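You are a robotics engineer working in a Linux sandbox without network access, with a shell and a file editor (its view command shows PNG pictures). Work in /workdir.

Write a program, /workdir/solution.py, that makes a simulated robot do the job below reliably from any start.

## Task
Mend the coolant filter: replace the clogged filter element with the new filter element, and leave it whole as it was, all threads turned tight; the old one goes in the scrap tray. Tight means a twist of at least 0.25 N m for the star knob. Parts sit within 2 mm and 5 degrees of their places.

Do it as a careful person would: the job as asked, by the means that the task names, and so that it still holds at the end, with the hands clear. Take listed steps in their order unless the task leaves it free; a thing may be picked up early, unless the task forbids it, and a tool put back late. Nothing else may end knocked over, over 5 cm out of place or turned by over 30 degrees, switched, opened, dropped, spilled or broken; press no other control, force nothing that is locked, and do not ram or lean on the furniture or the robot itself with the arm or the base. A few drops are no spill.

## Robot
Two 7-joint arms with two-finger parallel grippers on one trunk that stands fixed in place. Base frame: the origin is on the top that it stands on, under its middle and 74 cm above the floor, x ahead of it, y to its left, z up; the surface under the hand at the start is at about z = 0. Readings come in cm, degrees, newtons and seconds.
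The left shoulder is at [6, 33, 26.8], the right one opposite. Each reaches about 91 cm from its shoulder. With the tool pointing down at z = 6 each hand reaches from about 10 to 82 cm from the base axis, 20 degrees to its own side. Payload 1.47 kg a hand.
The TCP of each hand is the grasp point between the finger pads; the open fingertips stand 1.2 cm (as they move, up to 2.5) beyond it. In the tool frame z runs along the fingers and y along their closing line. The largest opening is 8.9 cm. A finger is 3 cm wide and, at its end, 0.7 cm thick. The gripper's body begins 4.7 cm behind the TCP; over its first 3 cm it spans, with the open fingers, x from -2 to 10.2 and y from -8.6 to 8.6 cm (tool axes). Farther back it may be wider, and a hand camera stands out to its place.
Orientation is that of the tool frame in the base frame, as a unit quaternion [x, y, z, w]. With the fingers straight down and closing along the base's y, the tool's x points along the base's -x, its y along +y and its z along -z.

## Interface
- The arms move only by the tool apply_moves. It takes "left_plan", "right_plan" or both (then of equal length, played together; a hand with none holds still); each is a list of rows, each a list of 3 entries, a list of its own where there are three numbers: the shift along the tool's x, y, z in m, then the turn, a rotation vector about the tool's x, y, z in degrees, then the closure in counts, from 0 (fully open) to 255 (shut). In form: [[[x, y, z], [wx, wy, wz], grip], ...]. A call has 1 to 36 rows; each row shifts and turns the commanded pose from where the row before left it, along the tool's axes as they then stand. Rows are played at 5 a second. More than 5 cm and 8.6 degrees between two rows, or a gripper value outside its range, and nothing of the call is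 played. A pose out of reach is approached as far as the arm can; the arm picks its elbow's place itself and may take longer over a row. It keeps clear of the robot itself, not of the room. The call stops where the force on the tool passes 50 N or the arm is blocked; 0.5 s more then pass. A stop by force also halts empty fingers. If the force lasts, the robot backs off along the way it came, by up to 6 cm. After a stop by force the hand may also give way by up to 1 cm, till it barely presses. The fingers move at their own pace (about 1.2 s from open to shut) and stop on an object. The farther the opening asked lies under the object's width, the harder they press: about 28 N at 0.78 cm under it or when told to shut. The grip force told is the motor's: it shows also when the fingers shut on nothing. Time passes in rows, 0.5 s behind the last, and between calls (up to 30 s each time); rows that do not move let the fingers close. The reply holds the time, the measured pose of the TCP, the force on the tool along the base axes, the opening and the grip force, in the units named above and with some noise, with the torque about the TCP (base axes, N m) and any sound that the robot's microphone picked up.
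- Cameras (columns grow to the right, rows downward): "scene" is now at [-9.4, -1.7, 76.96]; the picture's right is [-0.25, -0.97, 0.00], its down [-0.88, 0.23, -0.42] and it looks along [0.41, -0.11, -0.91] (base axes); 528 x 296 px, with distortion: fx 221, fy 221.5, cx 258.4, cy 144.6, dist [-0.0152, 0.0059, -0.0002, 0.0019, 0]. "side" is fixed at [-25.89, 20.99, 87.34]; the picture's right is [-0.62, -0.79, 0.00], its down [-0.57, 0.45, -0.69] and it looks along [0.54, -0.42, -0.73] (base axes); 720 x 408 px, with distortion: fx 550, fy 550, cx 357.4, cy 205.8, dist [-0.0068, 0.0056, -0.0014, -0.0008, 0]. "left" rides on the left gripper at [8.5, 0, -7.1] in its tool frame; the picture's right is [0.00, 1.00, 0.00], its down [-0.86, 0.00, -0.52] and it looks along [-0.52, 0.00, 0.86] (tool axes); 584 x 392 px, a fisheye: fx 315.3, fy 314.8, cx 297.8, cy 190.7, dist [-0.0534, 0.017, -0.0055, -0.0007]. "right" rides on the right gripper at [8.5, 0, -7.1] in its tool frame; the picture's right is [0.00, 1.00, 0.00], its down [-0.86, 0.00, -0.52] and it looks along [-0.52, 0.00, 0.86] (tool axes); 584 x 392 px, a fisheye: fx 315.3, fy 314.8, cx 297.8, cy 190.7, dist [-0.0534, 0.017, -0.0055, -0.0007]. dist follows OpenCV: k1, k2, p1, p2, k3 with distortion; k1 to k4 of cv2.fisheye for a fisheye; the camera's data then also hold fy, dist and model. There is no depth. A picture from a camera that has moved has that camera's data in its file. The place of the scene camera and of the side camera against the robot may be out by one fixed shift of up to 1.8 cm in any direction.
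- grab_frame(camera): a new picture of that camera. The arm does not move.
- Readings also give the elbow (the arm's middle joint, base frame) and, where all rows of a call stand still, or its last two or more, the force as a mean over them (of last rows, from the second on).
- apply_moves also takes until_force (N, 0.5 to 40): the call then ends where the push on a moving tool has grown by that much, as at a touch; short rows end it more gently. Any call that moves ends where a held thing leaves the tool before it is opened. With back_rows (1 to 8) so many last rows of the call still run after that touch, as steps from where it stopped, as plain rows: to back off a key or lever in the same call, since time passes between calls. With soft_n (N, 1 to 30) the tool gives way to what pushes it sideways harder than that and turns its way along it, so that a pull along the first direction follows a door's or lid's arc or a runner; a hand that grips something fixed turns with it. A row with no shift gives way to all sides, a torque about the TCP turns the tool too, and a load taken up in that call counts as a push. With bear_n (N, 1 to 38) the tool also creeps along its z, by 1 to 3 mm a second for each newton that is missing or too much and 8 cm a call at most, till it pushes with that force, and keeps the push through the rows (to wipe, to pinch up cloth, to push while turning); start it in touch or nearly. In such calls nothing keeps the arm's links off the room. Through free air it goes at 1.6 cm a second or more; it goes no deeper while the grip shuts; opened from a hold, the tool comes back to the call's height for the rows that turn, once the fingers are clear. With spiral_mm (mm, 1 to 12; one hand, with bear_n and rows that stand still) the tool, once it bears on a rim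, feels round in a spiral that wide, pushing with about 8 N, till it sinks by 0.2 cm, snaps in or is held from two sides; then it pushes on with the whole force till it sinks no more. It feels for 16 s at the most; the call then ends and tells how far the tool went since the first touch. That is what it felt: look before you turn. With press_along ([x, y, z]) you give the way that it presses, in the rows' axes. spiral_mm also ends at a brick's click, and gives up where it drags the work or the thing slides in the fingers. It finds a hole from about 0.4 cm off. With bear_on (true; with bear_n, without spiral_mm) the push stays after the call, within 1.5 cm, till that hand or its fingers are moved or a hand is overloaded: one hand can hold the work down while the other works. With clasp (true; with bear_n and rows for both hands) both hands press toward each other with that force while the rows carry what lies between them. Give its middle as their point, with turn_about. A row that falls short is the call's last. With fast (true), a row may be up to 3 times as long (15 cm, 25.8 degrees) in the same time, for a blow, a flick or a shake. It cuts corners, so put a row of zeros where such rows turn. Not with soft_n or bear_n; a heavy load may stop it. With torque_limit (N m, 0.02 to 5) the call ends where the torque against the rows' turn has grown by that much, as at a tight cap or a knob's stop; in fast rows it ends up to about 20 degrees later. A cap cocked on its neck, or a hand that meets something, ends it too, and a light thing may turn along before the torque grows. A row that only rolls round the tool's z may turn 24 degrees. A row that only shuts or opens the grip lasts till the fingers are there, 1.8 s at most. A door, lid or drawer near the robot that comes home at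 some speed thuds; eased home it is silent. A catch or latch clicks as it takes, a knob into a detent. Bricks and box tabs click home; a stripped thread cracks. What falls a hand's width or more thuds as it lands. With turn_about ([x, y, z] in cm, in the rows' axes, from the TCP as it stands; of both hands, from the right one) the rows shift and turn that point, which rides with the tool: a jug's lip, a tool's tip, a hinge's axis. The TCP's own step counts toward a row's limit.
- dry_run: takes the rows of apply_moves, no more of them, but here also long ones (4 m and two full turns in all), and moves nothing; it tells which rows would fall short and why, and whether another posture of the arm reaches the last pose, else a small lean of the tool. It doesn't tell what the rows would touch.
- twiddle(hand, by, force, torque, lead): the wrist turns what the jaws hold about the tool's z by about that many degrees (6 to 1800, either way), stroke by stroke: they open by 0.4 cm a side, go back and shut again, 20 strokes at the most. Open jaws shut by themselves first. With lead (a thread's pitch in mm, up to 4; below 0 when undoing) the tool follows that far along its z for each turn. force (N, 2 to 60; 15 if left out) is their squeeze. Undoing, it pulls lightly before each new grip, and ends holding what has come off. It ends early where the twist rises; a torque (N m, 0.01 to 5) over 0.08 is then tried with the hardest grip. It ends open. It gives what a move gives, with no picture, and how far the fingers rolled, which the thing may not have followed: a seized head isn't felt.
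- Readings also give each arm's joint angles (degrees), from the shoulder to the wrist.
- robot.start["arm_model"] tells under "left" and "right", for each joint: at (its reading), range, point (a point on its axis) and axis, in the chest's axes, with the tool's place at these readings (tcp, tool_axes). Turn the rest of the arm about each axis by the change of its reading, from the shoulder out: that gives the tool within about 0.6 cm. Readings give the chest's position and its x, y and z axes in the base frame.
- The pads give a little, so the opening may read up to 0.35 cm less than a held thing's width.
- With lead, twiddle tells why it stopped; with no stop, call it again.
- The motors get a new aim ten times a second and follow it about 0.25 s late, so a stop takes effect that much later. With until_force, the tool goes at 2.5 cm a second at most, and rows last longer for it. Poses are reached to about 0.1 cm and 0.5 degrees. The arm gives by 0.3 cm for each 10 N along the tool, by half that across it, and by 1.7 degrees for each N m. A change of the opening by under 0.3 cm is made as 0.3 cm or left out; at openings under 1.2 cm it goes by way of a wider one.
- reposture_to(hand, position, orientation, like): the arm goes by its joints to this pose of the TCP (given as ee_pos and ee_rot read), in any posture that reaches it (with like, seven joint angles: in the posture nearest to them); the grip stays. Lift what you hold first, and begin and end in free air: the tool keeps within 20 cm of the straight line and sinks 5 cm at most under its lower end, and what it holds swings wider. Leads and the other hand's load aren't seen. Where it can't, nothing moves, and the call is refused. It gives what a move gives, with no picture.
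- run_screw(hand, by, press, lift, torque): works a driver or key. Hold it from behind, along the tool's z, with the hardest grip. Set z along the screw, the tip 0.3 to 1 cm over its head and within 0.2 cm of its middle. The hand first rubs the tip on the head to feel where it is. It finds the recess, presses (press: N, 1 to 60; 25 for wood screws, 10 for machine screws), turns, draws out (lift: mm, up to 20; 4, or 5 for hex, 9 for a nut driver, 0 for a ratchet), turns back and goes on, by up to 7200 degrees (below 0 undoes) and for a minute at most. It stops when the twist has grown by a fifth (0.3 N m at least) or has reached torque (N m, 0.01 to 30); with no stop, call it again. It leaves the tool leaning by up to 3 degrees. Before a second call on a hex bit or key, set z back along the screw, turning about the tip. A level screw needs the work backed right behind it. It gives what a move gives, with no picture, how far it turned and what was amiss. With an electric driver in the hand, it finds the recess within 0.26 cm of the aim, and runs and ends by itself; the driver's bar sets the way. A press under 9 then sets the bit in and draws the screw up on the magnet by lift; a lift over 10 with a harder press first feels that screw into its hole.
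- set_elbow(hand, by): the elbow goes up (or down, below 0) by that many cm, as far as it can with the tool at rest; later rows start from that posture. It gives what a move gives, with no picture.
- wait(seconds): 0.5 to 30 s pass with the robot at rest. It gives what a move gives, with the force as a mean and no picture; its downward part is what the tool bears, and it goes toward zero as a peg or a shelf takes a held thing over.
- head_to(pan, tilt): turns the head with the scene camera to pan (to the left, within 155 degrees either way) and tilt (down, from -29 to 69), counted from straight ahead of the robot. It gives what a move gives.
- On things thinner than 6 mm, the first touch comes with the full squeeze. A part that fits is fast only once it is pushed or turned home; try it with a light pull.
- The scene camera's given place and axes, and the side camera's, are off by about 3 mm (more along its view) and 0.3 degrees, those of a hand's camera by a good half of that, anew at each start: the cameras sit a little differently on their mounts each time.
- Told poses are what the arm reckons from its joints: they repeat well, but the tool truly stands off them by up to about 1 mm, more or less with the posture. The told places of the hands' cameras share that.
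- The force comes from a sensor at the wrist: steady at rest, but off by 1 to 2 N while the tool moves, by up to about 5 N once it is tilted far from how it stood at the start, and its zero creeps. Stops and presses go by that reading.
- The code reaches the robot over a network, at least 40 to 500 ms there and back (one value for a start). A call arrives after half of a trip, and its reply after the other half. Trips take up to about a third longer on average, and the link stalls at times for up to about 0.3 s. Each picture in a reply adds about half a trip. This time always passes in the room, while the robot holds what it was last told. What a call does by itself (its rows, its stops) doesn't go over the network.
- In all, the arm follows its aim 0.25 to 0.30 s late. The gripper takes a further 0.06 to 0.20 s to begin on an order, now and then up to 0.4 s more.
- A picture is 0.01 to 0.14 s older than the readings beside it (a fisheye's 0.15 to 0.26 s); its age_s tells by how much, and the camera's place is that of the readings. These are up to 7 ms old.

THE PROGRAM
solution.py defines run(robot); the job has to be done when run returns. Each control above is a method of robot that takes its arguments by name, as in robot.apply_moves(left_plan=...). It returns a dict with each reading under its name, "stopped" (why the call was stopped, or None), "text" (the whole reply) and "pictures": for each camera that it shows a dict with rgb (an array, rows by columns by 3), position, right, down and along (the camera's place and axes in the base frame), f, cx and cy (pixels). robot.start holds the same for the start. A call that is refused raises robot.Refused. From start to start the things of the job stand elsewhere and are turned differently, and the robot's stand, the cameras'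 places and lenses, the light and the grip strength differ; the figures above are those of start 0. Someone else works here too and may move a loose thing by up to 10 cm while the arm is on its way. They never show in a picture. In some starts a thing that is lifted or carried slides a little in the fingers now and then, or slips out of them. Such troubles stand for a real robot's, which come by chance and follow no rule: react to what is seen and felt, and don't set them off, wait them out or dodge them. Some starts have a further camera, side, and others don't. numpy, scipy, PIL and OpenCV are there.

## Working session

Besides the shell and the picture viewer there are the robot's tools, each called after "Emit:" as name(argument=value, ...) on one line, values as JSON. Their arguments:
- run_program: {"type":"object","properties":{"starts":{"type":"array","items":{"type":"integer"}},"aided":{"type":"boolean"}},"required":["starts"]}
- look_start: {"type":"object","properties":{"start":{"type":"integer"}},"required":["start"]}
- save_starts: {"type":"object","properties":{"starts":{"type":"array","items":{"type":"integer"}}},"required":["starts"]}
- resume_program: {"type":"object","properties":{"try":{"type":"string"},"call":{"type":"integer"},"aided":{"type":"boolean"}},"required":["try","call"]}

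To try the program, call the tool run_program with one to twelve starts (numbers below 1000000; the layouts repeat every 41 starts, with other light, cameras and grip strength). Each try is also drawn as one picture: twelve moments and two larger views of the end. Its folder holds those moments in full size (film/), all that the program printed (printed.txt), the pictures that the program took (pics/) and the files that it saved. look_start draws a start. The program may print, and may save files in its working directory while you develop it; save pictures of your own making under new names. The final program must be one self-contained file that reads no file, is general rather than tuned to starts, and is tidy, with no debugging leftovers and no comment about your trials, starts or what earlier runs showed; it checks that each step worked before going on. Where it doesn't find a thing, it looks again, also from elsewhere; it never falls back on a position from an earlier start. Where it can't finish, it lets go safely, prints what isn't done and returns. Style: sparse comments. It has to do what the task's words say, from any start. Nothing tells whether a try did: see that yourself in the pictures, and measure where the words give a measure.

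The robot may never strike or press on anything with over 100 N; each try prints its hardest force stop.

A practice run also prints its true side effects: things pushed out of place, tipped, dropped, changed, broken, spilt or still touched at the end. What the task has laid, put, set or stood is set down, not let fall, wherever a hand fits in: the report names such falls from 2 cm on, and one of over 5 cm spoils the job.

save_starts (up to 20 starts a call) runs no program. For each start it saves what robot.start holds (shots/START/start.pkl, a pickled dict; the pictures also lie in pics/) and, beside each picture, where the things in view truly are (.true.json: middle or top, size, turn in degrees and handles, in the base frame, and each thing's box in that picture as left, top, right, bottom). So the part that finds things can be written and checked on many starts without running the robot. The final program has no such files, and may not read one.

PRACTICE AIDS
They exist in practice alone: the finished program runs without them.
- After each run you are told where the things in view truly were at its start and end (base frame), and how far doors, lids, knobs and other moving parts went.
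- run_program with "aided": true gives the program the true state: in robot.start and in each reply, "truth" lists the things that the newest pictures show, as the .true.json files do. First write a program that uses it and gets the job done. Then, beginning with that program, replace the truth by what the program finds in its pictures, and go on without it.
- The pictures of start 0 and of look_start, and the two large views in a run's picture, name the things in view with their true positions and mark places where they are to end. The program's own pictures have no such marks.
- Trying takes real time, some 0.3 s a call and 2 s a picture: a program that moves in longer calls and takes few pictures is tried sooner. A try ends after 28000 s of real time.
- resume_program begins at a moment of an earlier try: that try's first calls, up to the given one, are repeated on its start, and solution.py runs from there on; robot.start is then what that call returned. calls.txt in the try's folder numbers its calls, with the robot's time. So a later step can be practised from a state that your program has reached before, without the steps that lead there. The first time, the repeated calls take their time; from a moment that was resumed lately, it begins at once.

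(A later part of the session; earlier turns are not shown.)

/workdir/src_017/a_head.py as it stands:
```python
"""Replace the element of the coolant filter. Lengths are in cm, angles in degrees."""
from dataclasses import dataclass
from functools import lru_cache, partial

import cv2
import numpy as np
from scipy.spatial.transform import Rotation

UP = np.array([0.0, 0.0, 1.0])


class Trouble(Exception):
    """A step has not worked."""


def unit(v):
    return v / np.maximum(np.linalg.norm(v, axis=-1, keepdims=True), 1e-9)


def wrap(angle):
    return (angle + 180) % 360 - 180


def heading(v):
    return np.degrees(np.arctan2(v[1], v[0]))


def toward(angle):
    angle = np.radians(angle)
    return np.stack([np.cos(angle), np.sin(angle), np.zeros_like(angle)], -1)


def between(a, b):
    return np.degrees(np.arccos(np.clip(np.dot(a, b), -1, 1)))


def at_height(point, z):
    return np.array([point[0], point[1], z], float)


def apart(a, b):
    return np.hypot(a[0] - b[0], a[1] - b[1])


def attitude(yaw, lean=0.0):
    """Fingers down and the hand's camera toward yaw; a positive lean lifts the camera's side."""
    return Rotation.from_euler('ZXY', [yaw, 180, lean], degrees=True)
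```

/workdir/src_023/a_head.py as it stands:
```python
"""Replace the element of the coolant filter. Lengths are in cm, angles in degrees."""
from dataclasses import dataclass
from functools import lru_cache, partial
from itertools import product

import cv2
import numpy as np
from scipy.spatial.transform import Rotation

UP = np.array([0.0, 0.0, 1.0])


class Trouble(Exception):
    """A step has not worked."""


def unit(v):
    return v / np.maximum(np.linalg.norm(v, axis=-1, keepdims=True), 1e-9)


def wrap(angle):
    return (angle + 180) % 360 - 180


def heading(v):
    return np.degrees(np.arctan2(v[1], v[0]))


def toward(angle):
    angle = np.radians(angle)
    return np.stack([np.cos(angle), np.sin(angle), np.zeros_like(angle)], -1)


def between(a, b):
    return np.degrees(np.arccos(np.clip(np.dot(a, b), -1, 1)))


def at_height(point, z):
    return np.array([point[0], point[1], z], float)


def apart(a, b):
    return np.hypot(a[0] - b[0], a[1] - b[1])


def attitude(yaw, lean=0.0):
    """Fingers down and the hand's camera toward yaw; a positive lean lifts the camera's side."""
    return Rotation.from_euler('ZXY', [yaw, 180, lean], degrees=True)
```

```bash
cd /workdir; cat src/a_head.py src/d_job.py | head -c 29000
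```

```text
"""Replace the element of the coolant filter. Lengths are in cm, angles in degrees."""
from contextlib import suppress
from dataclasses import dataclass
from functools import lru_cache, partial
from itertools import product

import cv2
import numpy as np
from scipy.spatial import ConvexHull
from scipy.spatial.transform import Rotation

UP = np.array([0.0, 0.0, 1.0])


class Trouble(Exception):
    """A step has not worked."""


def unit(v):
    return v / np.maximum(np.linalg.norm(v, axis=-1, keepdims=True), 1e-9)


def wrap(angle):
    return (angle + 180) % 360 - 180


def heading(v):
    return np.degrees(np.arctan2(v[1], v[0]))


def toward(angle):
    angle = np.radians(angle)
    return np.stack([np.cos(angle), np.sin(angle), np.zeros_like(angle)], -1)


def between(a, b):
    return np.degrees(np.arccos(np.clip(np.dot(a, b), -1, 1)))


def at_height(point, z):
    return np.array([point[0], point[1], z], float)


def apart(a, b):
    return np.hypot(a[0] - b[0], a[1] - b[1])


def attitude(yaw, lean=0.0):
    """Fingers down and the hand's camera toward yaw; a positive lean lifts the camera's side."""
    return Rotation.from_euler('ZXY', [yaw, 180, lean], degrees=True)


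@lru_cache(maxsize=None)
def hand_points(width):
    """Points that fill the hand and the wrist, in the tool frame."""
    boxes = finger_boxes(width) + (((-3, 3), (0, 5.5), (-17, -7.7)), ((-4, 4), (0, 4), (-33, -17)),
                                   ((6.7, 10.2), (0, 1.8), (-9.5, -4.8)), ((3, 7), (0, 0), (-14, -9.5)),
                                   ((-6, -3), (0, 2.5), (-16, -9)))
    grids = [np.meshgrid(*(np.linspace(a, b, int(np.ceil((b - a) / (2.1 if box[2][0] > -10 else 4))) + 1) for a, b in box))
             for box in boxes]
    points = np.vstack([np.stack(grid, -1).reshape(-1, 3) for grid in grids])
    return np.vstack([points, points * [1, -1, 1]])


class Space:
    """Where nothing stands: a point is free if a camera has seen the bench through it or under it."""
    LEVELS = np.array([0, 3.5, 7, 11, 16, 22])
    TALLEST = 28

    def __init__(self):
        self.cells = plane_grid((25, 0), 100, 1.0, 0)
        self.free = np.zeros((len(self.LEVELS),) + self.cells.shape[:2], bool)
        self.free[1:] = (self.cells[..., 0] < 14) & (abs(self.cells[..., 1]) < 42)      # the robot's own place
        self.room = self.edges = None

    def distance(self, point):
        return np.linalg.norm((self.cells - point)[..., :2], axis=-1)

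    def add_view(self, view):
        bench = cv2.erode(view.maps['bench' if view.eye[2] > 35 else 'bare'] * view.clear, np.ones((3, 3)))
        distance = self.distance(view.eye)
        for k, z in enumerate(self.LEVELS):
            self.free[k:] |= (distance < 2 * (view.eye[2] - z)) & (view.sample(bench, view.project(self.cells + z * UP)) > 0.7)
        self.room = self.edges = None

    def exempt(self, middle, radius, level):
        """Leave out a thing that is known."""
        self.free[level:] |= self.distance(middle) < radius
        self.room = None

    def beyond(self, points):
        """How far the points reach beyond the bench, as far as it has been seen; a wall may stand there."""
        if self.edges is None:
            disc = cv2.getStructuringElement(cv2.MORPH_ELLIPSE, (5, 5))
            seen = self.cells[cv2.morphologyEx(self.free[0].astype(np.uint8), cv2.MORPH_OPEN, disc) > 0]
            self.edges = ConvexHull(np.vstack([seen[:, :2], list(product((-35, 6), (-47, 47)))])).equations
        return np.max(points[..., :2] @ self.edges[:, :2].T + self.edges[:, 2]) - 0.5

    def clearance(self):
        """For each level the distance from each cell to the nearest thing, below zero inside it."""
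        if self.room is None:
            disc = cv2.getStructuringElement(cv2.MORPH_ELLIPSE, (9, 9))
            masks = [self.free[0].astype(np.uint8)]
            masks += [cv2.morphologyEx(free.astype(np.uint8), cv2.MORPH_OPEN, disc) for free in self.free[1:]]
            self.room = np.array([cv2.distanceTransform(m, cv2.DIST_L2, 5) - cv2.distanceTransform(1 - m, cv2.DIST_L2, 5)
                                  for m in masks])
        return self.room

    def is_open(self, place):
        """Whether the place lies in the open, and not behind something tall."""
        return self.clash(at_height(place, 12)[None]) < 9

    def clash(self, points):
        i, j = np.clip(np.round(points - self.cells[0, 0]).astype(int), 0, len(self.cells) - 1).T[:2]
        level = np.maximum(np.searchsorted(self.LEVELS, points[:, 2] - 0.5) - 1, 0)
        depth = np.maximum(np.where(level, 1.5, 0.5) - self.clearance()[level, i, j], 0)
        weight = np.where(points[:, 2] > self.TALLEST, 0.02, np.array([0.5, 0.8, 1.5, 2, 2, 2])[level])
        return np.max(weight * depth) + 0.01 * np.sum(weight * depth)


def slant(axis):
    """Angle of an axis in the tool frame, from straight up the fingers toward the camera."""
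    return np.degrees(np.arctan2(axis[0], -axis[2]))


def rest_after(part, askew):
    """The tilt at which a part comes to rest if it is set down from this slant in the fingers."""
    left_over = abs(askew - np.clip(askew, *LEAN_RANGE))
    return min([rest for rest in part.rests if rest > left_over - 17] + [180])


# ---------------------------------------------------------------- the job

LEAN_RANGE = -30, 60
TWISTS = range(-135, 136, 15)
STROKE = 5 * LOBE
SNUG, TIGHT = 0.2, 0.4      # N m
PATIENCE = 900              # seconds for one step


class Missing(Exception):
    """A thing is nowhere to be seen."""


@dataclass
class Move:
    """A pose to work at, the pose to come to it from, and how bad a choice it is."""
    cost: float
    pos: np.ndarray
    rot: Rotation
    hover: np.ndarray
    gap: float
    width: float = 0.0
    way: list = None

    def is_like(self, other):
        return np.linalg.norm(self.pos - other.pos) < 2 and (self.rot * other.rot.inv()).magnitude() < 0.4


@dataclass
class Load:
    part: Part
    width: float
    pose: Pose              # in the tool frame, as it is believed to be
    taken: Pose             # in the tool frame, as it was taken
    seen: Pose              # in the tool frame, as the camera then showed it
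    sure: bool = True

    def is_square(self):
        """Whether it sits well enough in the fingers to go onto the rod."""
        held, taken = (pose.at(self.part.hold) for pose in (self.pose, self.taken))
        return self.sure and abs(slant(self.pose.axis)) < 6 and abs(held[0]) < 0.5 and held[2] - taken[2] < self.part.height / 4 + 0.15


class Job:
    def __init__(self, robot):
        self.robot = robot
        self.arms = [Arm(robot, side) for side in ('left', 'right')]
        self.arm = self.axis = self.tray = self.load = None
        self.base = []
        self.where, self.unsure = {}, set()
        self.spoilt_spots, self.spoilt_moves = [], []
        self.space = Space()
        self.tight = False

    # ---- what stands where

    def look(self):
        side = self.arm.side
        view = View(self.robot.grab_frame(camera=side)['pictures'][side], self.arm)
        self.space.add_view(view)
        return view

    def look_past_load(self, view=None):
        view = view or self.look()
        if self.load:
            view.hide(hull_points(self.load.part, self.load.pose, 0.3))
        return view

    def is_on_rod(self, pose):
        return apart(pose.foot, self.axis) < 1 and pose.tilt < 10

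    def note(self, part, pose):
        self.where[part] = pose
        self.unsure.discard(part)
        middle = pose.at(part.height / 2)
        if self.floors(middle) == {0.0}:
            self.space.exempt(middle, part.radius + 1, 0)

    def things(self, but=None):
        """The filter, the tray and the parts that are known."""
        things = [Block(self.axis, ROD_TOP, 0.6)] + self.base + [self.tray] * (self.tray is not None)
        for part, pose in self.where.items():
            if part is not but and not (self.load and self.load.part is part):
                top, middle = hull_points(part, pose)[:, 2].max(), pose.at(part.height / 2)
                lying = Block(middle, top, 0, (part.height / 2, part.radius), heading(pose.axis))
                things.append(lying if part.tall and pose.tilt > 30 else Block(middle, top, part.radius))
        return things

    def body(self):
        return [Block(np.zeros(3), 80, 4)] + [Block(arm.base, 35, 6) for arm in self.arms]

    def clash(self, poses, gap, but=None):
        """How badly the arm would meet things at these poses; the robot keeps clear of itself anyway."""
        arm = self.arm
        hand = np.vstack([pos + rot.apply(hand_points(round(gap, 1))) for pos, rot in poses])
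        points = np.vstack([hand] + [arm.forearm_points(*pose) for pose in poses])
        depths = np.array([thing.depth(points) for thing in self.things(but)])
        own = np.array([block.depth(hand) for block in self.body()])
        inmost = min(np.hypot(*arm.links(*pose)[1][:2]) for pose in poses) + WRIST_OFFSET
        return self.space.clash(hand) + 30 * max(-points[:, 2].min(), 0) + 40 * max(arm.beyond(points) + 0.5, 0) ** 2 \
            + np.sum(2 * depths ** 2 + 30 * np.maximum(depths - 0.8, 0)) + np.sum(0.6 * own + 10 * np.maximum(own - 1.3, 0)) \
            + max(arm.strain(*pose) for pose in poses) + 0.25 * max(np.clip(apart(self.axis, arm.base), 33, 38) - inmost, 0)

    def ways(self, pos, rot):
        """Routes to the pose, the clearest first."""
        arm, hang = self.arm, 2.6
        if apart(pos, arm.pos) < 1.5 and (rot * arm.rot.inv()).magnitude() < 0.1:
            return [[(pos, rot)]]
        if self.load:
            hull = hull_points(self.load.part, self.load.pose)
            askew = abs(slant(self.load.pose.axis)) > 10
            hang = max(hang, np.linalg.norm(hull, axis=1).max() if askew else hull[:, 2].max())
        heights = max(thing.top for thing in self.things()) + 1 + hang, Space.TALLEST + hang
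        ways = [arm.route(pos, rot, height, twist) for height in heights for twist in ('during', 'before', 'after')]
        costs = [self.clash(way[:-1] or way, arm.width) + 0.4 * i for i, way in enumerate(ways)]
        return [ways[i] for i in np.argsort(costs)]

    def travel(self, pos, rot):
        self.arm.raise_elbow()
        way = next(filter(self.arm.can_follow, self.ways(pos, rot)), None)
        if way is None:
            raise Trouble('the arm finds no way')
        self.arm.follow(way)

    def choose(self, moves, but=None, tries=40, limit=np.inf):
        """The best of the moves that the arm can make, or None."""
        self.arm.raise_elbow()
        for move in moves:
            move.cost += self.clash([(move.pos, move.rot), (move.hover, move.rot)], move.gap, but)
            move.cost += 10 * sum(move.is_like(other) for other in self.spoilt_moves)
        for _ in range(tries):
            move = min(moves, key=lambda m: m.cost, default=None)
            if move is None or move.cost >= limit:
                return None
            move.way = self.ways(move.hover, move.rot)[0]
            if self.arm.can_follow(move.way + [(move.pos, move.rot)]):
                return move
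            for other in moves:
                other.cost += 0.5 * move.is_like(other)
            move.cost = np.inf
        return None

    def survey(self, centre, height, twists=(-120, 0, 120)):
        """Views all round from above a place, or from as near it as the arm works well."""
        arm, views = self.arm, []
        reach = apart(self.axis, arm.base)
        centre = arm.base + np.clip(apart(centre, arm.base), min(reach, 42), max(reach, 56)) * toward(arm.bearing(centre))
        places = [at_height(centre + share * (self.axis - centre), height) for share in (0, 0.4, 1)]
        for twist in sorted(twists, key=lambda t: t * -np.sign(arm.twist + 0.01)):
            moves = [Move(apart(p, centre) / 4, p, attitude(arm.bearing(p) + twist), p, arm.width) for p in places]
            move = self.choose(moves)
            if move and arm.attempt(move.way):
                views.append(self.look_past_load())
        return views

    def lookouts(self, first):
        ring = [self.axis + 18 * toward(self.arm.bearing(self.axis) + a) for a in (90, -90, 0, 180)]
        return [first] + [p for p in [self.axis] + ring if apart(p, first) > 8]

    # ---- finding the filter

    def choose_arm(self, place):
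        arm, idle = self.arms if apart(place, self.arms[0].base) < 64 else self.arms[::-1]
        if arm is not self.arm:
            idle.reposture(idle.base + (54 * toward(-135) if idle.side == 'right' else 40 * toward(0)) + 40 * UP, 0)
            arm.reposture(at_height(place, 36), 120 * np.sign(arm.twist + 0.01))
            self.arm = arm

    def filter_guesses(self):
        arms = {arm.side: arm for arm in self.arms}
        views = [View(picture, arms.get(name)) for name, picture in self.robot.start['pictures'].items()]
        left, right = self.arms
        gaze = 30 * toward(self.robot.start['head pan, tilt'][0])
        stations = [arm.base + 42 * toward(a) for arm, a in ((left, left.bearing(gaze)), (left, -20), (right, -20))]
        for station in [None] + stations:
            if station is not None:
                self.axis = station
                self.choose_arm(station)
                views = self.survey(station, 38)
            found = search(FILTER, views, np.array([30.0, 0, 0]), 75, floor=FILTER.seat, count=8)
            yield from (pose for score, pose in found[:2] if score > 0.3)

    def find_filter(self):
        """Find the rod, and with the same views the error of the hand's camera."""
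        for guess in self.filter_guesses():
            if not any(22 < apart(guess.foot, arm.base) < 66 for arm in self.arms):
                continue
            self.axis = at_height(guess.foot, 0)
            self.choose_arm(self.axis)
            views = self.survey(self.axis, 34)
            found = search(FILTER, views, self.axis, 10, floor=FILTER.seat)
            if not found or found[0][0] < 0.45:
                continue
            pose = found[0][1]
            self.axis = at_height(pose.foot, 0)
            self.space.exempt(self.axis, 8.5, 1)
            close = views + self.survey(self.axis, 22)
            for reaches in ((10, 8, 6, 4), (3, 3, 2, 2)):
                pose, quality = settle(FILTER, close, pose, (1, 1, 0.01), (0.01, 0.01), calibrate=self.arm, reaches=reaches)
            pose, quality = refine(FILTER, close, pose, (1, 1, 0.01), (0.01, 0.01, 15), self.arm, (3, 2, 2))
            if quality > 0.45:
                self.axis = at_height(pose.foot, 0)
                self.where = {p: standing(at_height(self.axis, p.seat)) for p in (OLD, RETAINER, BOWL, COLLAR, KNOB)}
                self.base = find_base(close, self.axis)
                self.arm.beyond = self.space.beyond
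                return views
            self.arm.camera_error = np.zeros(6)
        raise Missing('the filter')

    # ---- finding the loose things

    def seek_tray(self, views):
        for centre in self.lookouts(self.tray.middle if self.tray else self.axis):
            tray = find_tray(views, self.axis, 55) if views else None
            if tray:
                self.tray = tray
                return self.space.exempt(tray.middle, 9, 1)
            views = self.survey(centre, 32)
        raise Missing('the scrap tray')

    def floors(self, place):
        """Heights of what a thing may lie on there."""
        under = [(TRAY_FLOOR, self.tray)] * (self.tray is not None) + [(block.top, block) for block in self.base[:2]]
        return {0.0} | {z for z, thing in under if thing.distance(place) < 0.8}

    def candidates(self, part, views, centre, radius):
        regions = [(0.0, centre, radius), (TRAY_FLOOR, self.tray.middle, 8), (PLATE_TOP, self.axis, 8), (BLOCK_TOP, self.axis, 5.5)]
        found = []
        for floor, middle, extent in regions[:3 if part.tall else 4]:
            if radius < 10:
                middle, extent = centre, radius * (floor in self.floors(centre))
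            if extent:
                found += [f for f in search(part, views, middle, extent, part.rests, floor, 8 if extent > 10 else 4)
                          if floor in self.floors(f[1].at(part.height / 2))]
        others = [Block(pose.at(p.height / 2), 0, p.radius) for p, pose in self.where.items()
                  if p is not part and part is not BOWL and p not in self.unsure and not self.is_on_rod(pose)]
        others += [Block(self.axis, 0, 3 + part.radius if part.tall else 2.2)] + self.body()

        def is_plausible(score, pose):
            middle = pose.at(part.height / 2)
            return score > 0.25 and self.space.is_open(middle) and all(b.distance(middle) > 0 for b in others)

        return sorted((f for f in found if is_plausible(*f)), key=lambda f: -f[0])

    def on_rod(self, part, views):
        """The part's pose if it is on the rod, at whatever height."""
        poses = [standing(at_height(self.axis, z)) for z in np.arange(part.seat, min(part.seat + 4.5, ROD_TOP + 0.2), 0.25)]
        score, guess = max(((likeness(part, views, p), p) for p in poses), key=lambda f: f[0])
        for play, tilt in ((0.04, 0.01), (0.25, 3)):
            pose, quality = settle(part, views, guess, (play, play, 0.4), (tilt, tilt))
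            if score > 0.4 and quality > 0.4:
                return standing(at_height(self.axis, pose.foot[2] if pose.foot[2] > part.seat + 0.35 else part.seat))
        return None

    @staticmethod
    def measure(part, views, guess):
        level = guess.level
        doubts = ((0.5, 0.5, 0.02), (0.01, 0.01)) if level else ((0.25, 0.25, 0.25), (5, 5))
        pose, quality = settle(part, views, guess, *doubts)
        score = likeness(part, views, pose)
        good = score > 0.4 and quality > 0.35 and level == pose.level
        return good * (score + 0.5 * quality), pose

    def inspect(self, part, place, far_views):
        """Look at a place closely from up to three sides; how sure it is that the part is there, and its pose."""
        views, yaws = [], []
        for _ in range(3):
            moves = []
            for twist in TWISTS[::2]:
                yaw = self.arm.bearing(place) + twist
                if all(abs(wrap(yaw - other)) > 75 for other in yaws):
                    for away in (-10, -5, 1, 7, 13):
                        pos = at_height(place + away * toward(yaw), 20)
                        cost = abs(away - 0.7 * part.height) / 4 + abs(twist - self.arm.twist) / 200 - abs(twist) / 150
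                        moves.append(Move(cost, pos, attitude(yaw), pos, self.arm.width))
            move = self.choose(moves, tries=6, limit=4.5)
            if move is None or not self.arm.attempt(move.way):
                break
            views.append(self.look())
            yaws.append(heading(move.rot.apply([1, 0, 0])))
        views += far_views * (len(views) < 2)
        fits = [self.measure(part, views, pose) for _, pose in self.candidates(part, views, place, 4)[:5]]
        return max(fits, key=lambda f: f[0], default=(0, None))

    def seek(self, part):
        """Look for a part, first where it was last, then all over the bench."""
        self.arm.grip(MAX_OPEN)
        last = self.where[part].at(part.height / 2) if part in self.where else self.axis
        tried, best = [], (0, None)
        for centre in self.lookouts(last):
            views = self.survey(centre, 30)
            pose = self.on_rod(part, views) if views and apart(centre, self.axis) < 12 else None
            if pose:
                return self.note(part, pose)
            found = [(score, guess.at(part.height / 2)) for score, guess in self.candidates(part, views, centre, 45)]
            places = []
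            for _, place in sorted(found, key=lambda f: apart(f[1], last) / 150 - f[0]):
                if all(apart(place, other) > 3 for other in tried + places):
                    places.append(place)
            for place in places[:2]:
                tried.append(place)
                best = max(best, self.inspect(part, place, views), key=lambda f: f[0])
                if best[0] > 0.9:
                    return self.note(part, best[1])
        if best[0] < 0.65:
            raise Missing(f'the {part.name}')
        self.note(part, best[1])

    def confirm(self, part):
        """Measure the part from where the hand is; False if it is not as and about where it should be."""
        views, known = [self.look()], self.where[part]
        if self.is_on_rod(known):
            pose = self.on_rod(part, views)
        else:
            score, pose = (0, known) if known.level else self.measure(part, views, known)
            if score < 0.8:
                floor, rest = known.foot[2] - part.sag(known.tilt), min(part.rests + (180,), key=lambda r: abs(r - known.tilt))
                found = search(part, views, known.at(part.height / 2), 3, (rest,), floor)
                fit = self.measure(part, views, found[0][1] if found else known)
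                score, pose = max((score, pose), fit, key=lambda f: f[0])
            middle = pose.at(part.height / 2)
            sight = middle - views[0].eye
            pose = Pose(pose.foot + sight * (known.at(part.height / 2) - middle)[2] / sight[2], pose.rot) if score else None
        if pose is None:
            self.unsure.add(part)
        else:
            self.note(part, pose)
        return pose is not None

    # ---- taking hold

    def grasps(self, part, pose):
        bearing, tilt = self.arm.bearing(pose.foot), pose.tilt
        if self.is_on_rod(pose):
            ways = [(-STROKE / 2 if part is KNOB else 0, 0, 0, 0)]
        elif pose.level:
            ways = product(TWISTS, [0], [0, 15, -15, 30, -30, 45, 60], [0] if part.tall else [0, -0.7, 0.7])
        else:
            ways = product(wrap(heading(pose.axis) - bearing + np.array([0, 180])), [0, -18, 18],
                           [-32, -20, 0, 15, 30, 45, 60] + [lean for lean in (tilt, -tilt) if -33 < lean < 60],
                           np.array([0, -0.7, 0.7]) * (1 + part.tall))
        floor = pose.foot[2] - part.sag(tilt)
        for twist, skew, lean, offset in ways:
            rot = attitude(bearing + twist + skew, lean)
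            side, fingers = rot.apply([1, 0, 0]), rot.apply(UP)
            askew = slant(attitude(bearing + twist, lean).inv().apply(pose.axis))
            if abs(askew) < 3:
                pos, gap, width = pose.at(part.hold + PAD), part.gap, part.width
            else:
                point = pose.at(part.height / 2)
                if part.tall and pose.level:
                    point = at_height(point, floor + part.hold)
                pos, width = point - fingers, max(2 * part.radius - 0.05, part.width)
                gap = min(max(part.gap, width + 1.6 + abs(skew) / 18), MAX_OPEN)
            pos = pos + offset * toward(bearing + twist)
            short = floor + 0.1 - (pos[2] + finger_reach(width) * fingers[2] - 1.5 * abs(side[2]))
            if short > 0 and abs(askew) >= 3 and lean:
                slide = min(1.0, short / abs(side[2]))
                pos, short = pos + slide * np.sign(lean) * side, short - slide * abs(side[2])
            pos = pos + max(short, 0) * fingers / fingers[2]
            cost = abs(twist) / 100 + abs(lean) / 30 + abs(skew) / 3 + 4 * bool(offset) + 3 * (abs(askew) >= 3) \
                + abs(askew) / 15 + abs(askew - np.clip(askew, *LEAN_RANGE)) / 7 + rest_after(part, askew) / 5
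            hover = pos - 5.5 * fingers
            hover[2] = max(hover[2], (ROD_TOP + 4) * self.is_on_rod(pose))
            if abs(twist + skew) < 165 and not (offset and abs(lean) > 20):
                yield Move(cost, pos, rot, hover, gap, width)

    def approach(self, part):
        """Bring the open hand over the part; the move that takes it, and how far the part lies off its plan."""
        arm, planned = self.arm, None
        for _ in range(4):
            if part in self.unsure or part not in self.where:
                self.seek(part)
            found_again = planned is not None and np.linalg.norm(planned.foot - self.where[part].foot) < 0.5
            planned = self.where[part]
            move = self.choose(list(self.grasps(part, planned)), part, limit=150)
            if move is None:
                self.unsure.add(part)
                raise Trouble(f'the {part.name} is out of reach')
            self.spoilt_moves.append(move)      # until it has worked
            arm.grip(move.gap)
            arm.follow(move.way)
            if self.confirm(part) or found_again:
                shift = self.where[part].at(part.height / 2) - planned.at(part.height / 2)
                if np.linalg.norm(shift) < 0.8 and between(self.where[part].axis, planned.axis) < 15:
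                    return move, shift
                self.spoilt_moves.pop()
        raise Trouble(f'the {part.name} is not where it seemed to be')

    def grasp(self, part):
        arm = self.arm
        move, shift = self.approach(part)
        pose, pos, fingers = self.where[part], move.pos + shift, move.rot.apply(UP)
        if self.is_on_rod(pose):
            arm.raise_elbow()
        arm.follow([(move.hover + shift, move.rot)])
        if arm.feel(pos, move.rot, 5.5):
            if np.linalg.norm(arm.pos - pos) > 0.4:
                self.let_be(part, move.gap, 'the fingers met something')
            pos = pos + ((arm.pos - pos) @ fingers - 0.25) * fingers
        arm.trim(pos, move.rot)
        arm.grip(0)
        if abs(arm.width - move.width) > (0.35 if pose.level else 0.55):
            self.let_be(part, move.gap, 'the fingers did not close on it')
        self.note_load(part, pose, move.gap)
        self.spoilt_moves.pop()

    def let_be(self, part, gap, why):
        self.release(gap)
        self.confirm(part)
        raise Trouble(f'{part.name}: {why}')

    def note_load(self, part, pose, gap):
        taken = Pose(self.arm.pos, self.arm.rot).inv() * pose
        along = slant(taken.axis)
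        rot = Rotation.from_euler('y', 180 - along, degrees=True)
        taken = Pose(taken.at(part.height / 2) * [1, 0, 1] - rot.apply(part.height / 2 * UP), rot)
        seen, quality = self.in_hand(part, self.look(), taken)
        agrees = np.linalg.norm(seen.at(part.height / 2) - taken.at(part.height / 2)) < 0.7
        if quality > 0.4 and pose.level and not agrees:
            self.let_be(part, gap, 'it sits badly in the fingers')
        if part is KNOB:
            taken.foot[1] = np.clip(seen.at(part.hold)[1], -0.12, 0.12)
        self.load = Load(part, self.arm.width, taken, taken, seen if quality > 0.3 and agrees else taken)

    @staticmethod
    def in_hand(part, view, guess):
        """The held part's pose in the tool frame, and how well it fits."""
        doubts = (0.3, 0.1, 0.3), (0.7, 5)
        pose, quality = settle(part, [view], view.tool * guess, *doubts)
        if quality > 0.55 and not part.tall:
            return view.tool.inv() * pose, quality
        patch = Patch(view, part, (view.tool * guess).at(part.height / 2), 0.5 * part.radius + 1.2, 56)
        pivot = guess.at(part.hold)
        slid = [view.tool * Pose(pivot + turn.apply(guess.foot - pivot) + [x, 0, z], turn * guess.rot)
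                for turn in Rotation.from_euler('y', np.arange(-24, 25, 8)[:, None], degrees=True)
                for x in (-0.6, -0.3, 0, 0.3, 0.6) for z in (-0.3, 0, 0.3, 0.6, 0.9, 1.3)]
        starts = sorted(slid, key=lambda p: -patch.score(p)[0])[:4]
        starts += [view.tool * Pose(guess.foot + z * UP, guess.rot) for z in (0.4, 0.8)]
        other, other_quality = max((settle(part, [view], start, *doubts) for start in starts), key=lambda f: f[1])
        if other_quality > quality + 0.08:
            pose, quality = other, other_quality
        return view.tool.inv() * pose, quality

    def holding(self):
        return self.load is not None and self.arm.width > 0.6

    def check_load(self):
        """Allow for a slide in the fingers; gives the view of what lies beyond the load."""
        load = self.load
        if not self.holding():
            raise Trouble(f'the {load.part.name} slipped out')
        view = self.look()
        seen, quality = self.in_hand(load.part, view, load.seen)
        middle = load.part.height / 2
        shift = (seen.at(middle) - load.seen.at(middle)) * [1, 0, 1]
        sight = unit(seen.at(middle) - (view.tool.inv() * standing(view.eye)).foot)
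        turn = wrap(slant(seen.axis) - slant(load.seen.axis))
        load.sure = quality > 0.3 and abs(self.arm.width - load.width) < 0.3
        load.pose = load.taken
        if load.sure and (np.linalg.norm(shift - 0.7 * (shift @ sight) * sight) > 0.22 or abs(turn) > 4):
            rot = Rotation.from_euler('y', -turn * (abs(turn) > 2), degrees=True) * load.taken.rot
            load.pose = Pose(load.taken.at(middle) + shift - rot.apply(middle * UP), rot)
        return self.look_past_load(view)

    def lift(sel
```

```bash
cd /workdir; sed -n '/def lift(self/,$p' src/d_job.py
```

```text
    def lift(self):
        arm, part = self.arm, self.load.part
        pose = Pose(arm.pos, arm.rot) * self.load.pose
        if self.is_on_rod(pose):
            arm.follow([(arm.pos + max(ROD_TOP + 1 - pose.foot[2], 0.5) * UP, arm.rot)], step=1.5)
        else:
            arm.attempt([(arm.pos - 4 * arm.rot.apply(UP), arm.rot)], step=2.0)

    def release(self, gap):
        arm = self.arm
        arm.grip(gap)
        self.load = None
        goal = arm.pos - 5.5 * arm.rot.apply(UP)
        if apart(arm.pos, self.axis) < 2:
            goal[2] = max(goal[2], ROD_TOP + 4)
        arm.attempt([(goal, arm.rot)], step=2.5)

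    def take(self, part):
        self.grasp(part)
        if part is KNOB and self.is_on_rod(self.where[part]):
            self.unscrew()
        self.lift()

    # ---- setting down

    def free_spots(self, part):
        cells, distance = self.space.cells, self.space.distance
        room, wide_room = self.space.clearance()[[0, 3]]
        for thing in self.things(part) + self.body() + [Block(spot, 0, 2) for spot in self.spoilt_spots]:
            room = np.minimum(room, thing.distance(cells) - 3 * (thing.top > 7))
        reach = distance(self.arm.base)
        leaning = abs(slant(self.load.pose.axis)) > 20
        least, berth = (48, 24) if leaning else (np.clip(apart(self.axis, self.arm.base), 33, 42), 15)
        cost = 0.3 * distance(self.axis) + 2 * np.maximum(7 - room, 0) + 0.5 * np.maximum(14 - wide_room, 0) \
            + np.maximum(12 - cells[..., 0], 0) + 2 * np.maximum(reach - 56, 0) + 1.2 * np.maximum(least - reach, 0)
        cost += sum(0.7 * np.maximum(berth - block.distance(cells), 0) for block in self.body())
        if part.tall and part is not NEW:
            cost += 0.8 * np.maximum(20 - distance(self.where[NEW].foot), 0)
        cost[room < part.radius + 2] = np.inf
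        for _ in range(6):
            best = np.unravel_index(cost.argmin(), cost.shape)
            if np.isfinite(cost[best]):
                yield cost[best], cells[best]
                cost[distance(cells[best]) < 6] = np.inf

    def landings(self, places, leeway=(0,)):
        """Moves that set the load on one of the places, as nearly upright as the wrist allows."""
        part, held = self.load.part, self.load.pose
        askew = slant(held.axis)
        rest = rest_after(part, askew)
        lean = np.clip(askew - np.sign(askew) * rest, *LEAN_RANGE)
        for (cost, place), twist, extra in product(places, TWISTS, leeway):
            rot = attitude(self.arm.bearing(place) + twist, lean + extra)
            lowest = min(rot.apply(hull_points(part, held))[:, 2].min(),
                         rot.apply(hand_points(round(self.arm.width, 1)))[:, 2].min())
            pos = place - at_height(rot.apply(held.at(part.height / 2)), lowest)
            if rest and part is not OLD:        # it has to be taken again, from its top
                yaw = heading(rot.apply(held.axis))
                cost += self.clash([(place + 3.5 * UP, attitude(yaw, -32))], part.gap) \
                    + max(abs(wrap(yaw - self.arm.bearing(place))) - 140, 0)
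            yield Move(cost + abs(twist) / 100 + abs(extra) / 3, pos, rot, pos + 7 * UP, self.load.width + 2)

    def lower_onto(self, colour, places, leeway=(0,)):
        """Set the load down on one of the places; False if that is not free and of this colour."""
        arm, part = self.arm, self.load.part
        move = self.choose(list(self.landings(places, leeway)), limit=200)
        if move is None:
            raise Trouble(f'no place for the {part.name} is in reach')
        place = min((p for _, p in places), key=lambda p: apart(p, move.pos + move.rot.apply(self.load.pose.at(part.height / 2))))
        arm.follow(move.way)
        planned = self.load.pose
        view = self.check_load()
        disc = plane_grid(place, part.radius + 1.5, 0.4, place[2])
        fit, clear = (m[np.linalg.norm(disc - place, axis=-1) < part.radius + 1.5] for m in view.plan_view([colour], disc))
        if clear.sum() > 8 and (fit > 0.4).sum() < 0.88 * (clear > 0.4).sum():
            self.spoilt_spots.append(place)
            return False
        if self.load.pose is not planned:
            move = min(self.landings([(0, place)], leeway), key=lambda m: (m.rot * move.rot.inv()).magnitude())
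        arm.follow([(move.pos + (1.2 if self.load.sure else 3) * UP, move.rot)], step=2.5)
        if not arm.feel(move.pos - 1.2 * UP, move.rot, 4) and not arm.feel(move.pos - 2.5 * UP, move.rot, 4):
            raise Trouble(f'the {part.name} did not touch down')
        if not self.holding():
            raise Trouble(f'the {part.name} slipped out')
        pose = Pose(arm.pos, arm.rot) * self.load.pose
        rest = min(part.rests, key=lambda r: abs(r - pose.tilt))
        self.where[part] = resting(part, at_height(pose.at(part.height / 2), place[2]), rest, heading(pose.axis))
        turned_up = abs(slant(self.load.pose.axis)) > 35 and rest == 0 and part is BOWL
        self.release(min(max(part.gap, self.load.width + 1.6), MAX_OPEN))
        if self.confirm(part) and turned_up:
            self.unsure.add(part)
        return True

    def set_down(self):
        for _ in range(4):
            if self.lower_onto('bench', list(self.free_spots(self.load.part))):
                return
        raise Trouble('there is no free place on the bench')

    def scrap(self):
        for _ in range(3):
            middle = self.tray.middle
            places = [(0, middle)] + [(2, middle + 2.2 * toward(a)) for a in range(0, 360, 60)]
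            places = [(cost + max(22 - apart(p, self.arm.base), 0), p) for cost, p in places]
            if self.lower_onto('red', places, leeway=(0, -15, 15, -30)):
                return
            self.seek_tray(self.survey(middle, 30))
        raise Trouble('the tray is not where it seemed to be')

    # ---- the rod and its thread

    def fit(self):
        arm, part = self.arm, self.load.part
        if not self.load.is_square():
            return self.set_down()
        yaw = arm.bearing(self.axis) + (3 * LOBE if part is KNOB else 0)
        hole = part.height if part is BOWL else 0

        def above(foot_height):
            rot = attitude(yaw, slant(self.load.pose.axis))
            return at_height(self.axis, foot_height + hole) - rot.apply(self.load.pose.at(hole)), rot

        self.travel(*above(ROD_TOP + 1.2))
        arm.raise_elbow()
        self.check_load()
        if not self.load.is_square():
            return self.set_down()
        arm.trim(*above(ROD_TOP + 0.5))
        pos, rot = above(part.seat)
        arm.feel(pos - 0.6 * UP, rot, 6)
        if part is KNOB:
            self.screw_on()
        else:
            for _ in range(3):
                if arm.pos[2] - pos[2] < 0.3 or not self.holding():
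                    break
                arm.play(arm.still(10), bear_n=8, spiral_mm=4)
                arm.feel(at_height(arm.pos, pos[2] - 0.6), arm.rot, 6)
            if not self.holding() or arm.pos[2] - pos[2] + part.seat > ROD_TOP - 0.4:
                raise Trouble(f'the {part.name} did not go onto the rod')
        self.where[part] = standing(at_height(self.axis, part.seat))
        self.release(part.gap)
        self.confirm(part)

    def is_loose(self):
        """Pull lightly at the knob."""
        arm = self.arm
        before = arm.pos[2]
        arm.play([[[0, 0, -0.0025], [0, 0, 0], arm.closure]] + arm.still(3))
        loose = arm.pos[2] - before > 0.16
        if not loose:
            arm.play([[[0, 0, 0.0025], [0, 0, 0], arm.closure]])
        return loose

    def new_grip(self, twist):
        """Let go of the knob and take it again near this twist, a whole number of lobes on."""
        arm = self.arm
        turn = LOBE * round((arm.twist - twist) / LOBE)
        arm.closure = counts(KNOB.gap)
        if not arm.play(arm.still(3) + arm.roll(turn, follow_thread=False) if turn else arm.still(3)):
            raise Trouble('the hand could not turn back round the knob')
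        arm.grip(0)
        if abs(arm.width - KNOB.width) > 0.35:
            self.let_be(KNOB, KNOB.gap, 'it is not between the fingers')

    def unscrew(self):
        arm, load, start = self.arm, self.load, self.arm.pos[2]
        self.load = None
        for stroke in range(16):
            if stroke:
                self.new_grip(-STROKE / 2)
            arm.play(arm.roll(-STROKE) + arm.still(2))
            if self.is_loose():
                risen = standing(self.where[KNOB].foot + (arm.pos[2] - start) * UP)
                self.load = load
                return self.note_load(KNOB, risen, KNOB.gap)
        self.let_be(KNOB, KNOB.gap, 'it does not come off')

    def screw_on(self):
        arm = self.arm
        arm.play(arm.roll(6 * LOBE, follow_thread=False) + arm.still(2), bear_n=5)
        arm.play([[[0, 0, -0.001], [0, 0, 0], arm.closure]] + arm.still(2))
        if not self.holding() or self.is_loose():
            raise Trouble('the knob did not take the thread')
        self.load = None
        self.where[KNOB] = standing(at_height(self.axis, KNOB.seat))
        self.tight = snug = False
        for _ in range(20):
            self.new_grip(STROKE / 2 * (0.3 if snug else 1))
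            arm.play(arm.roll(70, step=2) if snug else arm.roll(STROKE), torque_limit=TIGHT if snug else SNUG)
            stiff = 'torque' in (arm.state['stopped'] or '')
            if snug and stiff:
                self.tight = True
                return
            snug = stiff
        self.let_be(KNOB, KNOB.gap, 'it does not get tight')

    # ---- the steps

    def is_seated(self, part):
        pose = self.where[part]
        return self.is_on_rod(pose) and pose.foot[2] == part.seat and (part is not KNOB or self.tight)

    def is_aside(self, part):
        return apart(self.where[part].at(part.height / 2), self.axis) > 7

    def is_scrapped(self, part):
        return self.tray.distance(self.where[part].at(part.height / 2)) < -1

    def recover(self, stuck=False):
        """After a mishap: note what is lost, free the arm, and set down what is still held."""
        if self.holding():
            self.lift()
        elif self.load:
            self.where[self.load.part] = standing(at_height(self.arm.pos, 0))
            self.unsure.add(self.load.part)
            self.load = None
        if stuck or self.arm.is_contorted():
            self.arm.reposture(at_height(self.axis, 36), 0)
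        if self.load:
            self.set_down()

    def step(self, part, put, done):
        mishaps, deadline = 0, self.arm.state['time'] + PATIENCE
        while mishaps < 8 and self.arm.state['time'] < deadline:
            try:
                self.recover(stuck=mishaps > 1)
                if part in self.unsure or part not in self.where:
                    self.seek(part)
                    if done == self.is_scrapped:
                        self.seek_tray(self.survey(self.tray.middle, 30))
                if done(part):
                    return
                self.take(part)
                put()
                mishaps = 0
            except (Trouble, self.robot.Refused) as trouble:
                print(f'Trying again: {trouble}')
                mishaps += 1
        raise Trouble(f'the {part.name} could not be brought to its place')

    def steps(self):
        yield 'find the filter, the tray and the new element', self.look_round
        for part in (KNOB, COLLAR, BOWL, RETAINER):
            yield f'take off the {part.name}', partial(self.step, part, self.set_down, self.is_aside)
        yield 'put the clogged element in the tray', partial(self.step, OLD, self.scrap, self.is_scrapped)
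        for part in (NEW, RETAINER, BOWL, COLLAR, KNOB):
            yield f'fit the {part.name}', partial(self.step, part, self.fit, self.is_seated)
        yield 'check that the clogged element is in the tray', self.check_tray

    def look_round(self):
        views = self.find_filter()
        self.seek_tray(views)
        found = [f for f in search(NEW, views, self.axis, 45, count=10) if f[0] > 0.47 and apart(f[1].foot, self.axis) > 4]
        if found:
            self.note(NEW, found[0][1])
        else:
            self.seek(NEW)

    def check_tray(self):
        views = self.survey(self.tray.middle, 26, twists=(0,))
        found = search(OLD, views, self.where[OLD].at(OLD.height / 2), 1.5, OLD.rests, TRAY_FLOOR)
        tray = find_tray(views, self.tray.middle, 12) if views else None
        if not found or found[0][0] < 0.35 or tray is None or apart(tray.middle, self.tray.middle) > 3:
            self.unsure.add(OLD)
            self.step(OLD, self.scrap, self.is_scrapped)

    def withdraw(self):
        """Set down what is still held and lift the hand clear."""
        arm = self.arm
        for stuck in (False, True):
            if self.holding():
                with suppress(Trouble, self.robot.Refused):
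                    self.recover(stuck)
        if self.holding():
            arm.feel(at_height(arm.pos, 0), arm.rot)
            self.release(MAX_OPEN)
        arm.rise(30)


def run(robot):
    job = Job(robot)
    steps = list(job.steps())
    try:
        while steps:
            steps[0][1]()
            steps.pop(0)
        print('The filter has its new element, and the knob is tight.')
    except (Trouble, Missing, robot.Refused) as problem:
        print(f'Stopped: {"cannot find " * isinstance(problem, Missing)}{problem}')
        print('Not done: ' + '; '.join(name for name, _ in steps))
    if job.arm:
        job.withdraw()
```

```bash
cd /workdir; cat src/c_arm.py; awk 'length>125{print FILENAME": "FNR": "length}' src/*.py
```

```text
# ---------------------------------------------------------------- moving

MAX_OPEN = 8.9
UPPER_ARM, FOREARM, WRIST_OFFSET, HAND_LENGTH = 29.8, 35.1, 7.6, 24.7
FOLDED, REACH = 22, 62.5    # from the shoulder to the wrist, with some play left in the elbow
ELBOW_GAP = 14              # from the elbow's middle to a wall


def finger_reach(width):
    return np.interp(width, [0, 2.3, 3.3, 4.4, 5.4, 6.8, 8.9], [2.4, 2.5, 2.42, 2.32, 2.21, 1.91, 1.2])


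def counts(width):
    return int(np.clip(round((MAX_OPEN - width) / 0.0349), 0, 255))


class Arm:
    """One arm. Its twist is the hand's yaw against the line from the shoulder, which the last joint has to make."""

    def __init__(self, robot, side):
        self.robot, self.side, self.state = robot, side, robot.start
        self.sign = 1 if side == 'left' else -1
        self.shoulder = np.add(robot.start['arm_model'][side]['point'][0], robot.start['chest position'])
        self.base = at_height(self.shoulder, 0)
        self.closure = 0
        self.camera_error = np.zeros(6)
        self.beyond = lambda points: -np.inf        # how far points lie beyond the room that it has

    def read(self, name):
        return self.state[f'{self.side}_{name}']

    @property
    def pos(self):
        return np.array(self.read('ee_pos'), float)

    @property
    def rot(self):
        return Rotation.from_quat(self.read('ee_rot'))

    @property
    def width(self):
        return self.read('gripper_width')

    def bearing(self, point):
        return heading(point - self.base)

    @property
    def twist(self):
        return self.polar(self.pos, self.rot)[3]

    def polar(self, pos, rot):
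        yaw, fingers = heading(rot.apply([0, 1, 0])) + 90, rot.apply(UP)
        lean = np.degrees(np.arctan2(fingers @ toward(yaw), -fingers[2]))
        return np.array([apart(pos, self.base), self.bearing(pos), pos[2], wrap(yaw - self.bearing(pos)), lean])

    def links(self, pos, rot):
        """About where the raised elbow and the wrist are at this pose, counted from the shoulder."""
        fingers = rot.apply(UP)
        flange = pos - HAND_LENGTH * fingers - self.shoulder
        wrist = flange - WRIST_OFFSET * unit(flange - (flange @ fingers) * fingers)
        span = np.linalg.norm(wrist)
        bend = np.arccos(np.clip((UPPER_ARM ** 2 + span ** 2 - FOREARM ** 2) / (2 * UPPER_ARM * span), -1, 1))
        rise = np.arcsin(wrist[2] / span) + bend
        return UPPER_ARM * (np.cos(rise) * toward(heading(wrist)) + np.sin(rise) * UP), wrist

    def overhang(self, pos=None, rot=None):
        """How much nearer than it should the elbow is to a wall, at this pose or else as it stands."""
        elbow = np.array(self.read('elbow')) if pos is None else self.shoulder + self.links(pos, rot)[0]
        return self.beyond(elbow) + ELBOW_GAP

    def strain(self, pos, rot):
        """How badly the arm would be stretched or folded, its wrist straightened or its elbow stand out."""
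        elbow, wrist = self.links(pos, rot)
        span, across, fingers = np.linalg.norm(wrist), toward(heading(wrist) + 90), rot.apply(UP)
        sideways = abs(fingers @ across)
        bent = fingers @ Rotation.from_rotvec(102.5 * across, degrees=True).apply(unit(wrist - elbow))
        return 2 * max(span - REACH, 0) + 3 * max(FOLDED - span, 0) + 60 * max(0.3 - bent - 0.35 * sideways, 0) \
            + 4 * sideways ** 2 + 2.5 * max(self.overhang(pos, rot) + 5 * sideways, 0)

    def forearm_points(self, pos, rot):
        elbow, wrist = self.links(pos, rot)
        round_ = 5 * np.vstack([np.eye(3), -np.eye(3)])
        return np.vstack([self.shoulder + wrist + share * (elbow - wrist) + round_ for share in (0, 0.15, 0.3, 0.45)])

    def eased(self, pos, rot):
        """The pose drawn in or pushed out as far as the arm's reach and the elbow's room need."""
        wrist = self.links(pos, rot)[1]
        outward = toward(heading(wrist))
        spare = np.sqrt(max(REACH ** 2 - wrist[2] ** 2, 0)) - np.hypot(*wrist[:2])
        shifts = (s for s in np.arange(0, min(spare, 30)) if self.overhang(pos + s * outward, rot) <= 0)
        return pos + next(shifts, min(spare, 0)) * outward, rot

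    def aloft(self, pos, height):
        """A point above this one, off the mast and the other arm."""
        for middle, gap in ((np.zeros(3), 15), (self.base * [1, -1, 1], 22)):
            pos = pos + max(gap - apart(pos, middle), 0) * toward(heading(pos - middle))
        return at_height(pos, max(pos[2], height))

    def route(self, pos, rot, height, twist='during'):
        """Poses that go up, swing round the shoulder with the fingers down, and come down again.

        The wrist turns before, during or after the swing.
        """
        first, last = self.polar(self.pos, self.rot), self.polar(pos, rot)
        up = np.r_[self.polar(self.aloft(self.pos, height), rot)[:3], first[3], 0]
        over = np.r_[self.polar(self.aloft(pos, height), rot)[:3], last[3], 0]
        twisting = np.arange(5) == 3
        corner = {'before': np.where(twisting, over, up), 'during': up, 'after': np.where(twisting, up, over)}[twist]
        poses = []
        for start, end in zip((first, up, corner, over), (up, corner, over, last)):
            steps = int(np.ceil(np.max(abs(end - start) / [10, 12, 10, 30, 12]) - 0.03))
            for radius, bearing, z, turn, lean in np.linspace(start, end, steps + 1)[1:]:
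                poses.append(self.eased(self.base + radius * toward(bearing) + z * UP, attitude(bearing + turn, lean)))
        return poses[:-1] + [(pos, rot)]

    def rows(self, poses, step=4.0, turn=8.0):
        pos, rot = self.pos, self.rot
        rows = []
        for goal, goal_rot in poses:
            spin = (rot.inv() * goal_rot).as_rotvec(degrees=True)
            if np.linalg.norm(goal - pos) < 0.015 and np.linalg.norm(spin) < 0.1:
                continue
            n = int(np.ceil(max(np.linalg.norm(goal - pos) / step, np.linalg.norm(spin) / turn)))
            for _ in range(n):
                rows.append([(rot.inv().apply(goal - pos) / n / 100).tolist(), (spin / n).tolist(), self.closure])
                rot = rot * Rotation.from_rotvec(spin / n, degrees=True)
            pos = goal
        return rows

    def still(self, n):
        return [[[0, 0, 0], [0, 0, 0], self.closure]] * n

    def roll(self, angle, step=23.5, follow_thread=True):
        """Rows that turn the hand about the fingers; a positive angle drives a right-hand thread in."""
        n = int(np.ceil(abs(angle) / step))
        return [[[0, 0, follow_thread * PITCH * angle / 360 / n / 100], [0, 0, angle / n], self.closure]] * n

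    def play(self, rows, **options):
        """True if all rows were played to their end."""
        for i in range(0, len(rows), 36):
            self.state = self.robot.apply_moves(**{f'{self.side}_plan': rows[i:i + 36]}, **options)
            if 'left the tool' in (self.state['stopped'] or ''):
                self.state = self.robot.wait(seconds=2)
                return False
            if self.state['stopped'] or 'out of reach' in self.state['text']:
                return False
        return True

    def can_follow(self, poses):
        rows = self.rows(poses, step=400, turn=360)
        return not rows or 'fall short' not in self.robot.dry_run(**{f'{self.side}_plan': rows[:36]})['text']

    def attempt(self, poses, step=4.0):
        """True if the last pose was reached. Halts to see to the elbow where the hand leans or room is short."""
        leg = []
        for pos, rot in poses[:-1]:
            leg.append((pos, rot))
            if between(rot.apply(UP), -UP) > 5 or self.overhang(pos, rot) > -3:
                allowed = max(self.overhang(), 2.5) + 0.3
                arrived, leg = self.play(self.rows(leg, step)), []
                self.raise_elbow()
                if not arrived or self.overhang() > allowed:
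                    return False
        return self.play(self.rows(leg + poses[-1:], step) + self.still(2))

    def follow(self, poses, step=4.0):
        if not self.attempt(poses, step):
            raise Trouble(f'the {self.side} arm was stopped on its way')

    def trim(self, pos, rot):
        for _ in range(3):
            if np.linalg.norm(self.pos - pos) < 0.035 and (self.rot.inv() * rot).magnitude() < 0.005:
                return
            self.follow([(pos, rot)])

    def feel(self, pos, rot, force=4.5):
        """Move to the pose; True if something was touched before it."""
        return not self.play(self.rows([(pos, rot)], step=0.5), until_force=force)

    def grip(self, width):
        if self.closure != counts(width):
            self.closure = counts(width)
            self.play(self.still(1))

    def raise_elbow(self):
        outward = toward(heading(self.links(self.pos, self.rot)[1]) + 90 * self.sign)
        astray = (self.read('elbow') - self.shoulder) @ outward
        if abs(astray) > 10 or (astray > 2 and self.overhang() > -4):
            self.state = self.robot.set_elbow(hand=self.side, by=20)

    def is_contorted(self):
        joints = self.read('joint angles')
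        return max(abs(joints[2]), abs(joints[4])) > 100 or joints[5] < 0

    def rise(self, height):
        pos = self.aloft(self.pos, height)
        return self.attempt(self.route(*self.eased(pos, attitude(self.bearing(pos) + self.twist)), height)) \
            or self.attempt([(self.aloft(self.pos, height), self.rot)])

    def reposture(self, pos, twist):
        """Go to the point in the usual posture, elbow up; if need be, that is taken somewhere nearer first."""
        if not self.rise(38) and self.pos[2] < 22:
            raise Trouble(f'the {self.side} arm cannot rise')
        nearby = [self.base + 48 * toward(self.bearing(self.pos) + turn) + 40 * UP for turn in (0, -30, 30)]
        for place, turn in product([pos] + nearby, dict.fromkeys((twist, 0, -120, 120))):
            bearing = self.bearing(place)
            with suppress(self.robot.Refused):
                self.state = self.robot.reposture_to(
                    hand=self.side, position=place.tolist(), orientation=attitude(bearing + turn).as_quat().tolist(),
                    like=[float(a) for a in (-self.sign * bearing, -10, 0, 85, 0, 105, self.sign * turn)])
                break
        self.raise_elbow()
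        if apart(self.pos, pos) > 2:
            self.attempt(self.route(pos, attitude(self.bearing(pos) + twist), pos[2]))
src/b2_vision.py: 341: 126
src/d_job.py: 32: 127
src/d_job.py: 121: 135
src/d_job.py: 181: 126
src/d_job.py: 307: 132
src/d_job.py: 397: 127
src/d_job.py: 614: 130
```

```bash
cd /workdir; ls runs | tail -30; ls runs/025* | head -30; cat dev/ed1.py; cat build.py
```

```text
024_start29
024_start33
024_start34
024_start35
024_start37
024_start38
025_start123
025_start124
025_start125
025_start126
025_start127
025_start128
025_start129
025_start130
025_start131
025_start132
025_start133
025_start160
026_start134
026_start135
026_start136
026_start137
026_start138
026_start139
026_start140
026_start141
026_start142
026_start143
026_start144
026_start145
runs/025_start123:
calls.txt
film
film.png
pics
printed.txt
solution.py

runs/025_start124:
calls.txt
film
film.png
pics
printed.txt
solution.py

runs/025_start125:
calls.txt
film
film.png
pics
printed.txt
solution.py

runs/025_start126:
calls.txt
film
film.png
pics
printed.txt
import re
def sub(f,a,b,n=1):
    p=f'src/{f}.py'; s=open(p).read(); assert s.count(a)>=1,(f,a[:60]); assert n==0 or s.count(a)==n,(f,a[:60],s.count(a)); open(p,'w').write(s.replace(a,b))
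def swap(f,start,end,b):
    p=f'src/{f}.py'; s=open(p).read(); i=s.index(start); j=s.index(end,i+1) if end else len(s); open(p,'w').write(s[:i]+b+s[j:])
import sys,pickle,zlib,base64
src=''.join(open(f'src/{f}.py').read() for f in ('a_head','b1_parts','b2_vision','c_arm','d_job'))
if sys.argv[1:]!=['final']:
    conf={}; extra=''
    for a in sys.argv[1:]:
        k,v=a.split('=')
        if k=='resume':
            run,i=v.split(':'); n,d=pickle.load(open(f'runs/{run}/ck{i}.pkl','rb')); conf.update(step=int(i),n0=n,state=base64.b64encode(zlib.compress(pickle.dumps(d))).decode()); print('resume at call',n)
        elif k=='with': extra+=open(f'dev/{v}.py').read()
        else: conf[k]=eval(v)
    src+=f'\nCONF = {conf!r}\n'+open('dev/wrap.py').read()+extra
open('solution.py','w').write(src); compile(src,'solution.py','exec')
```

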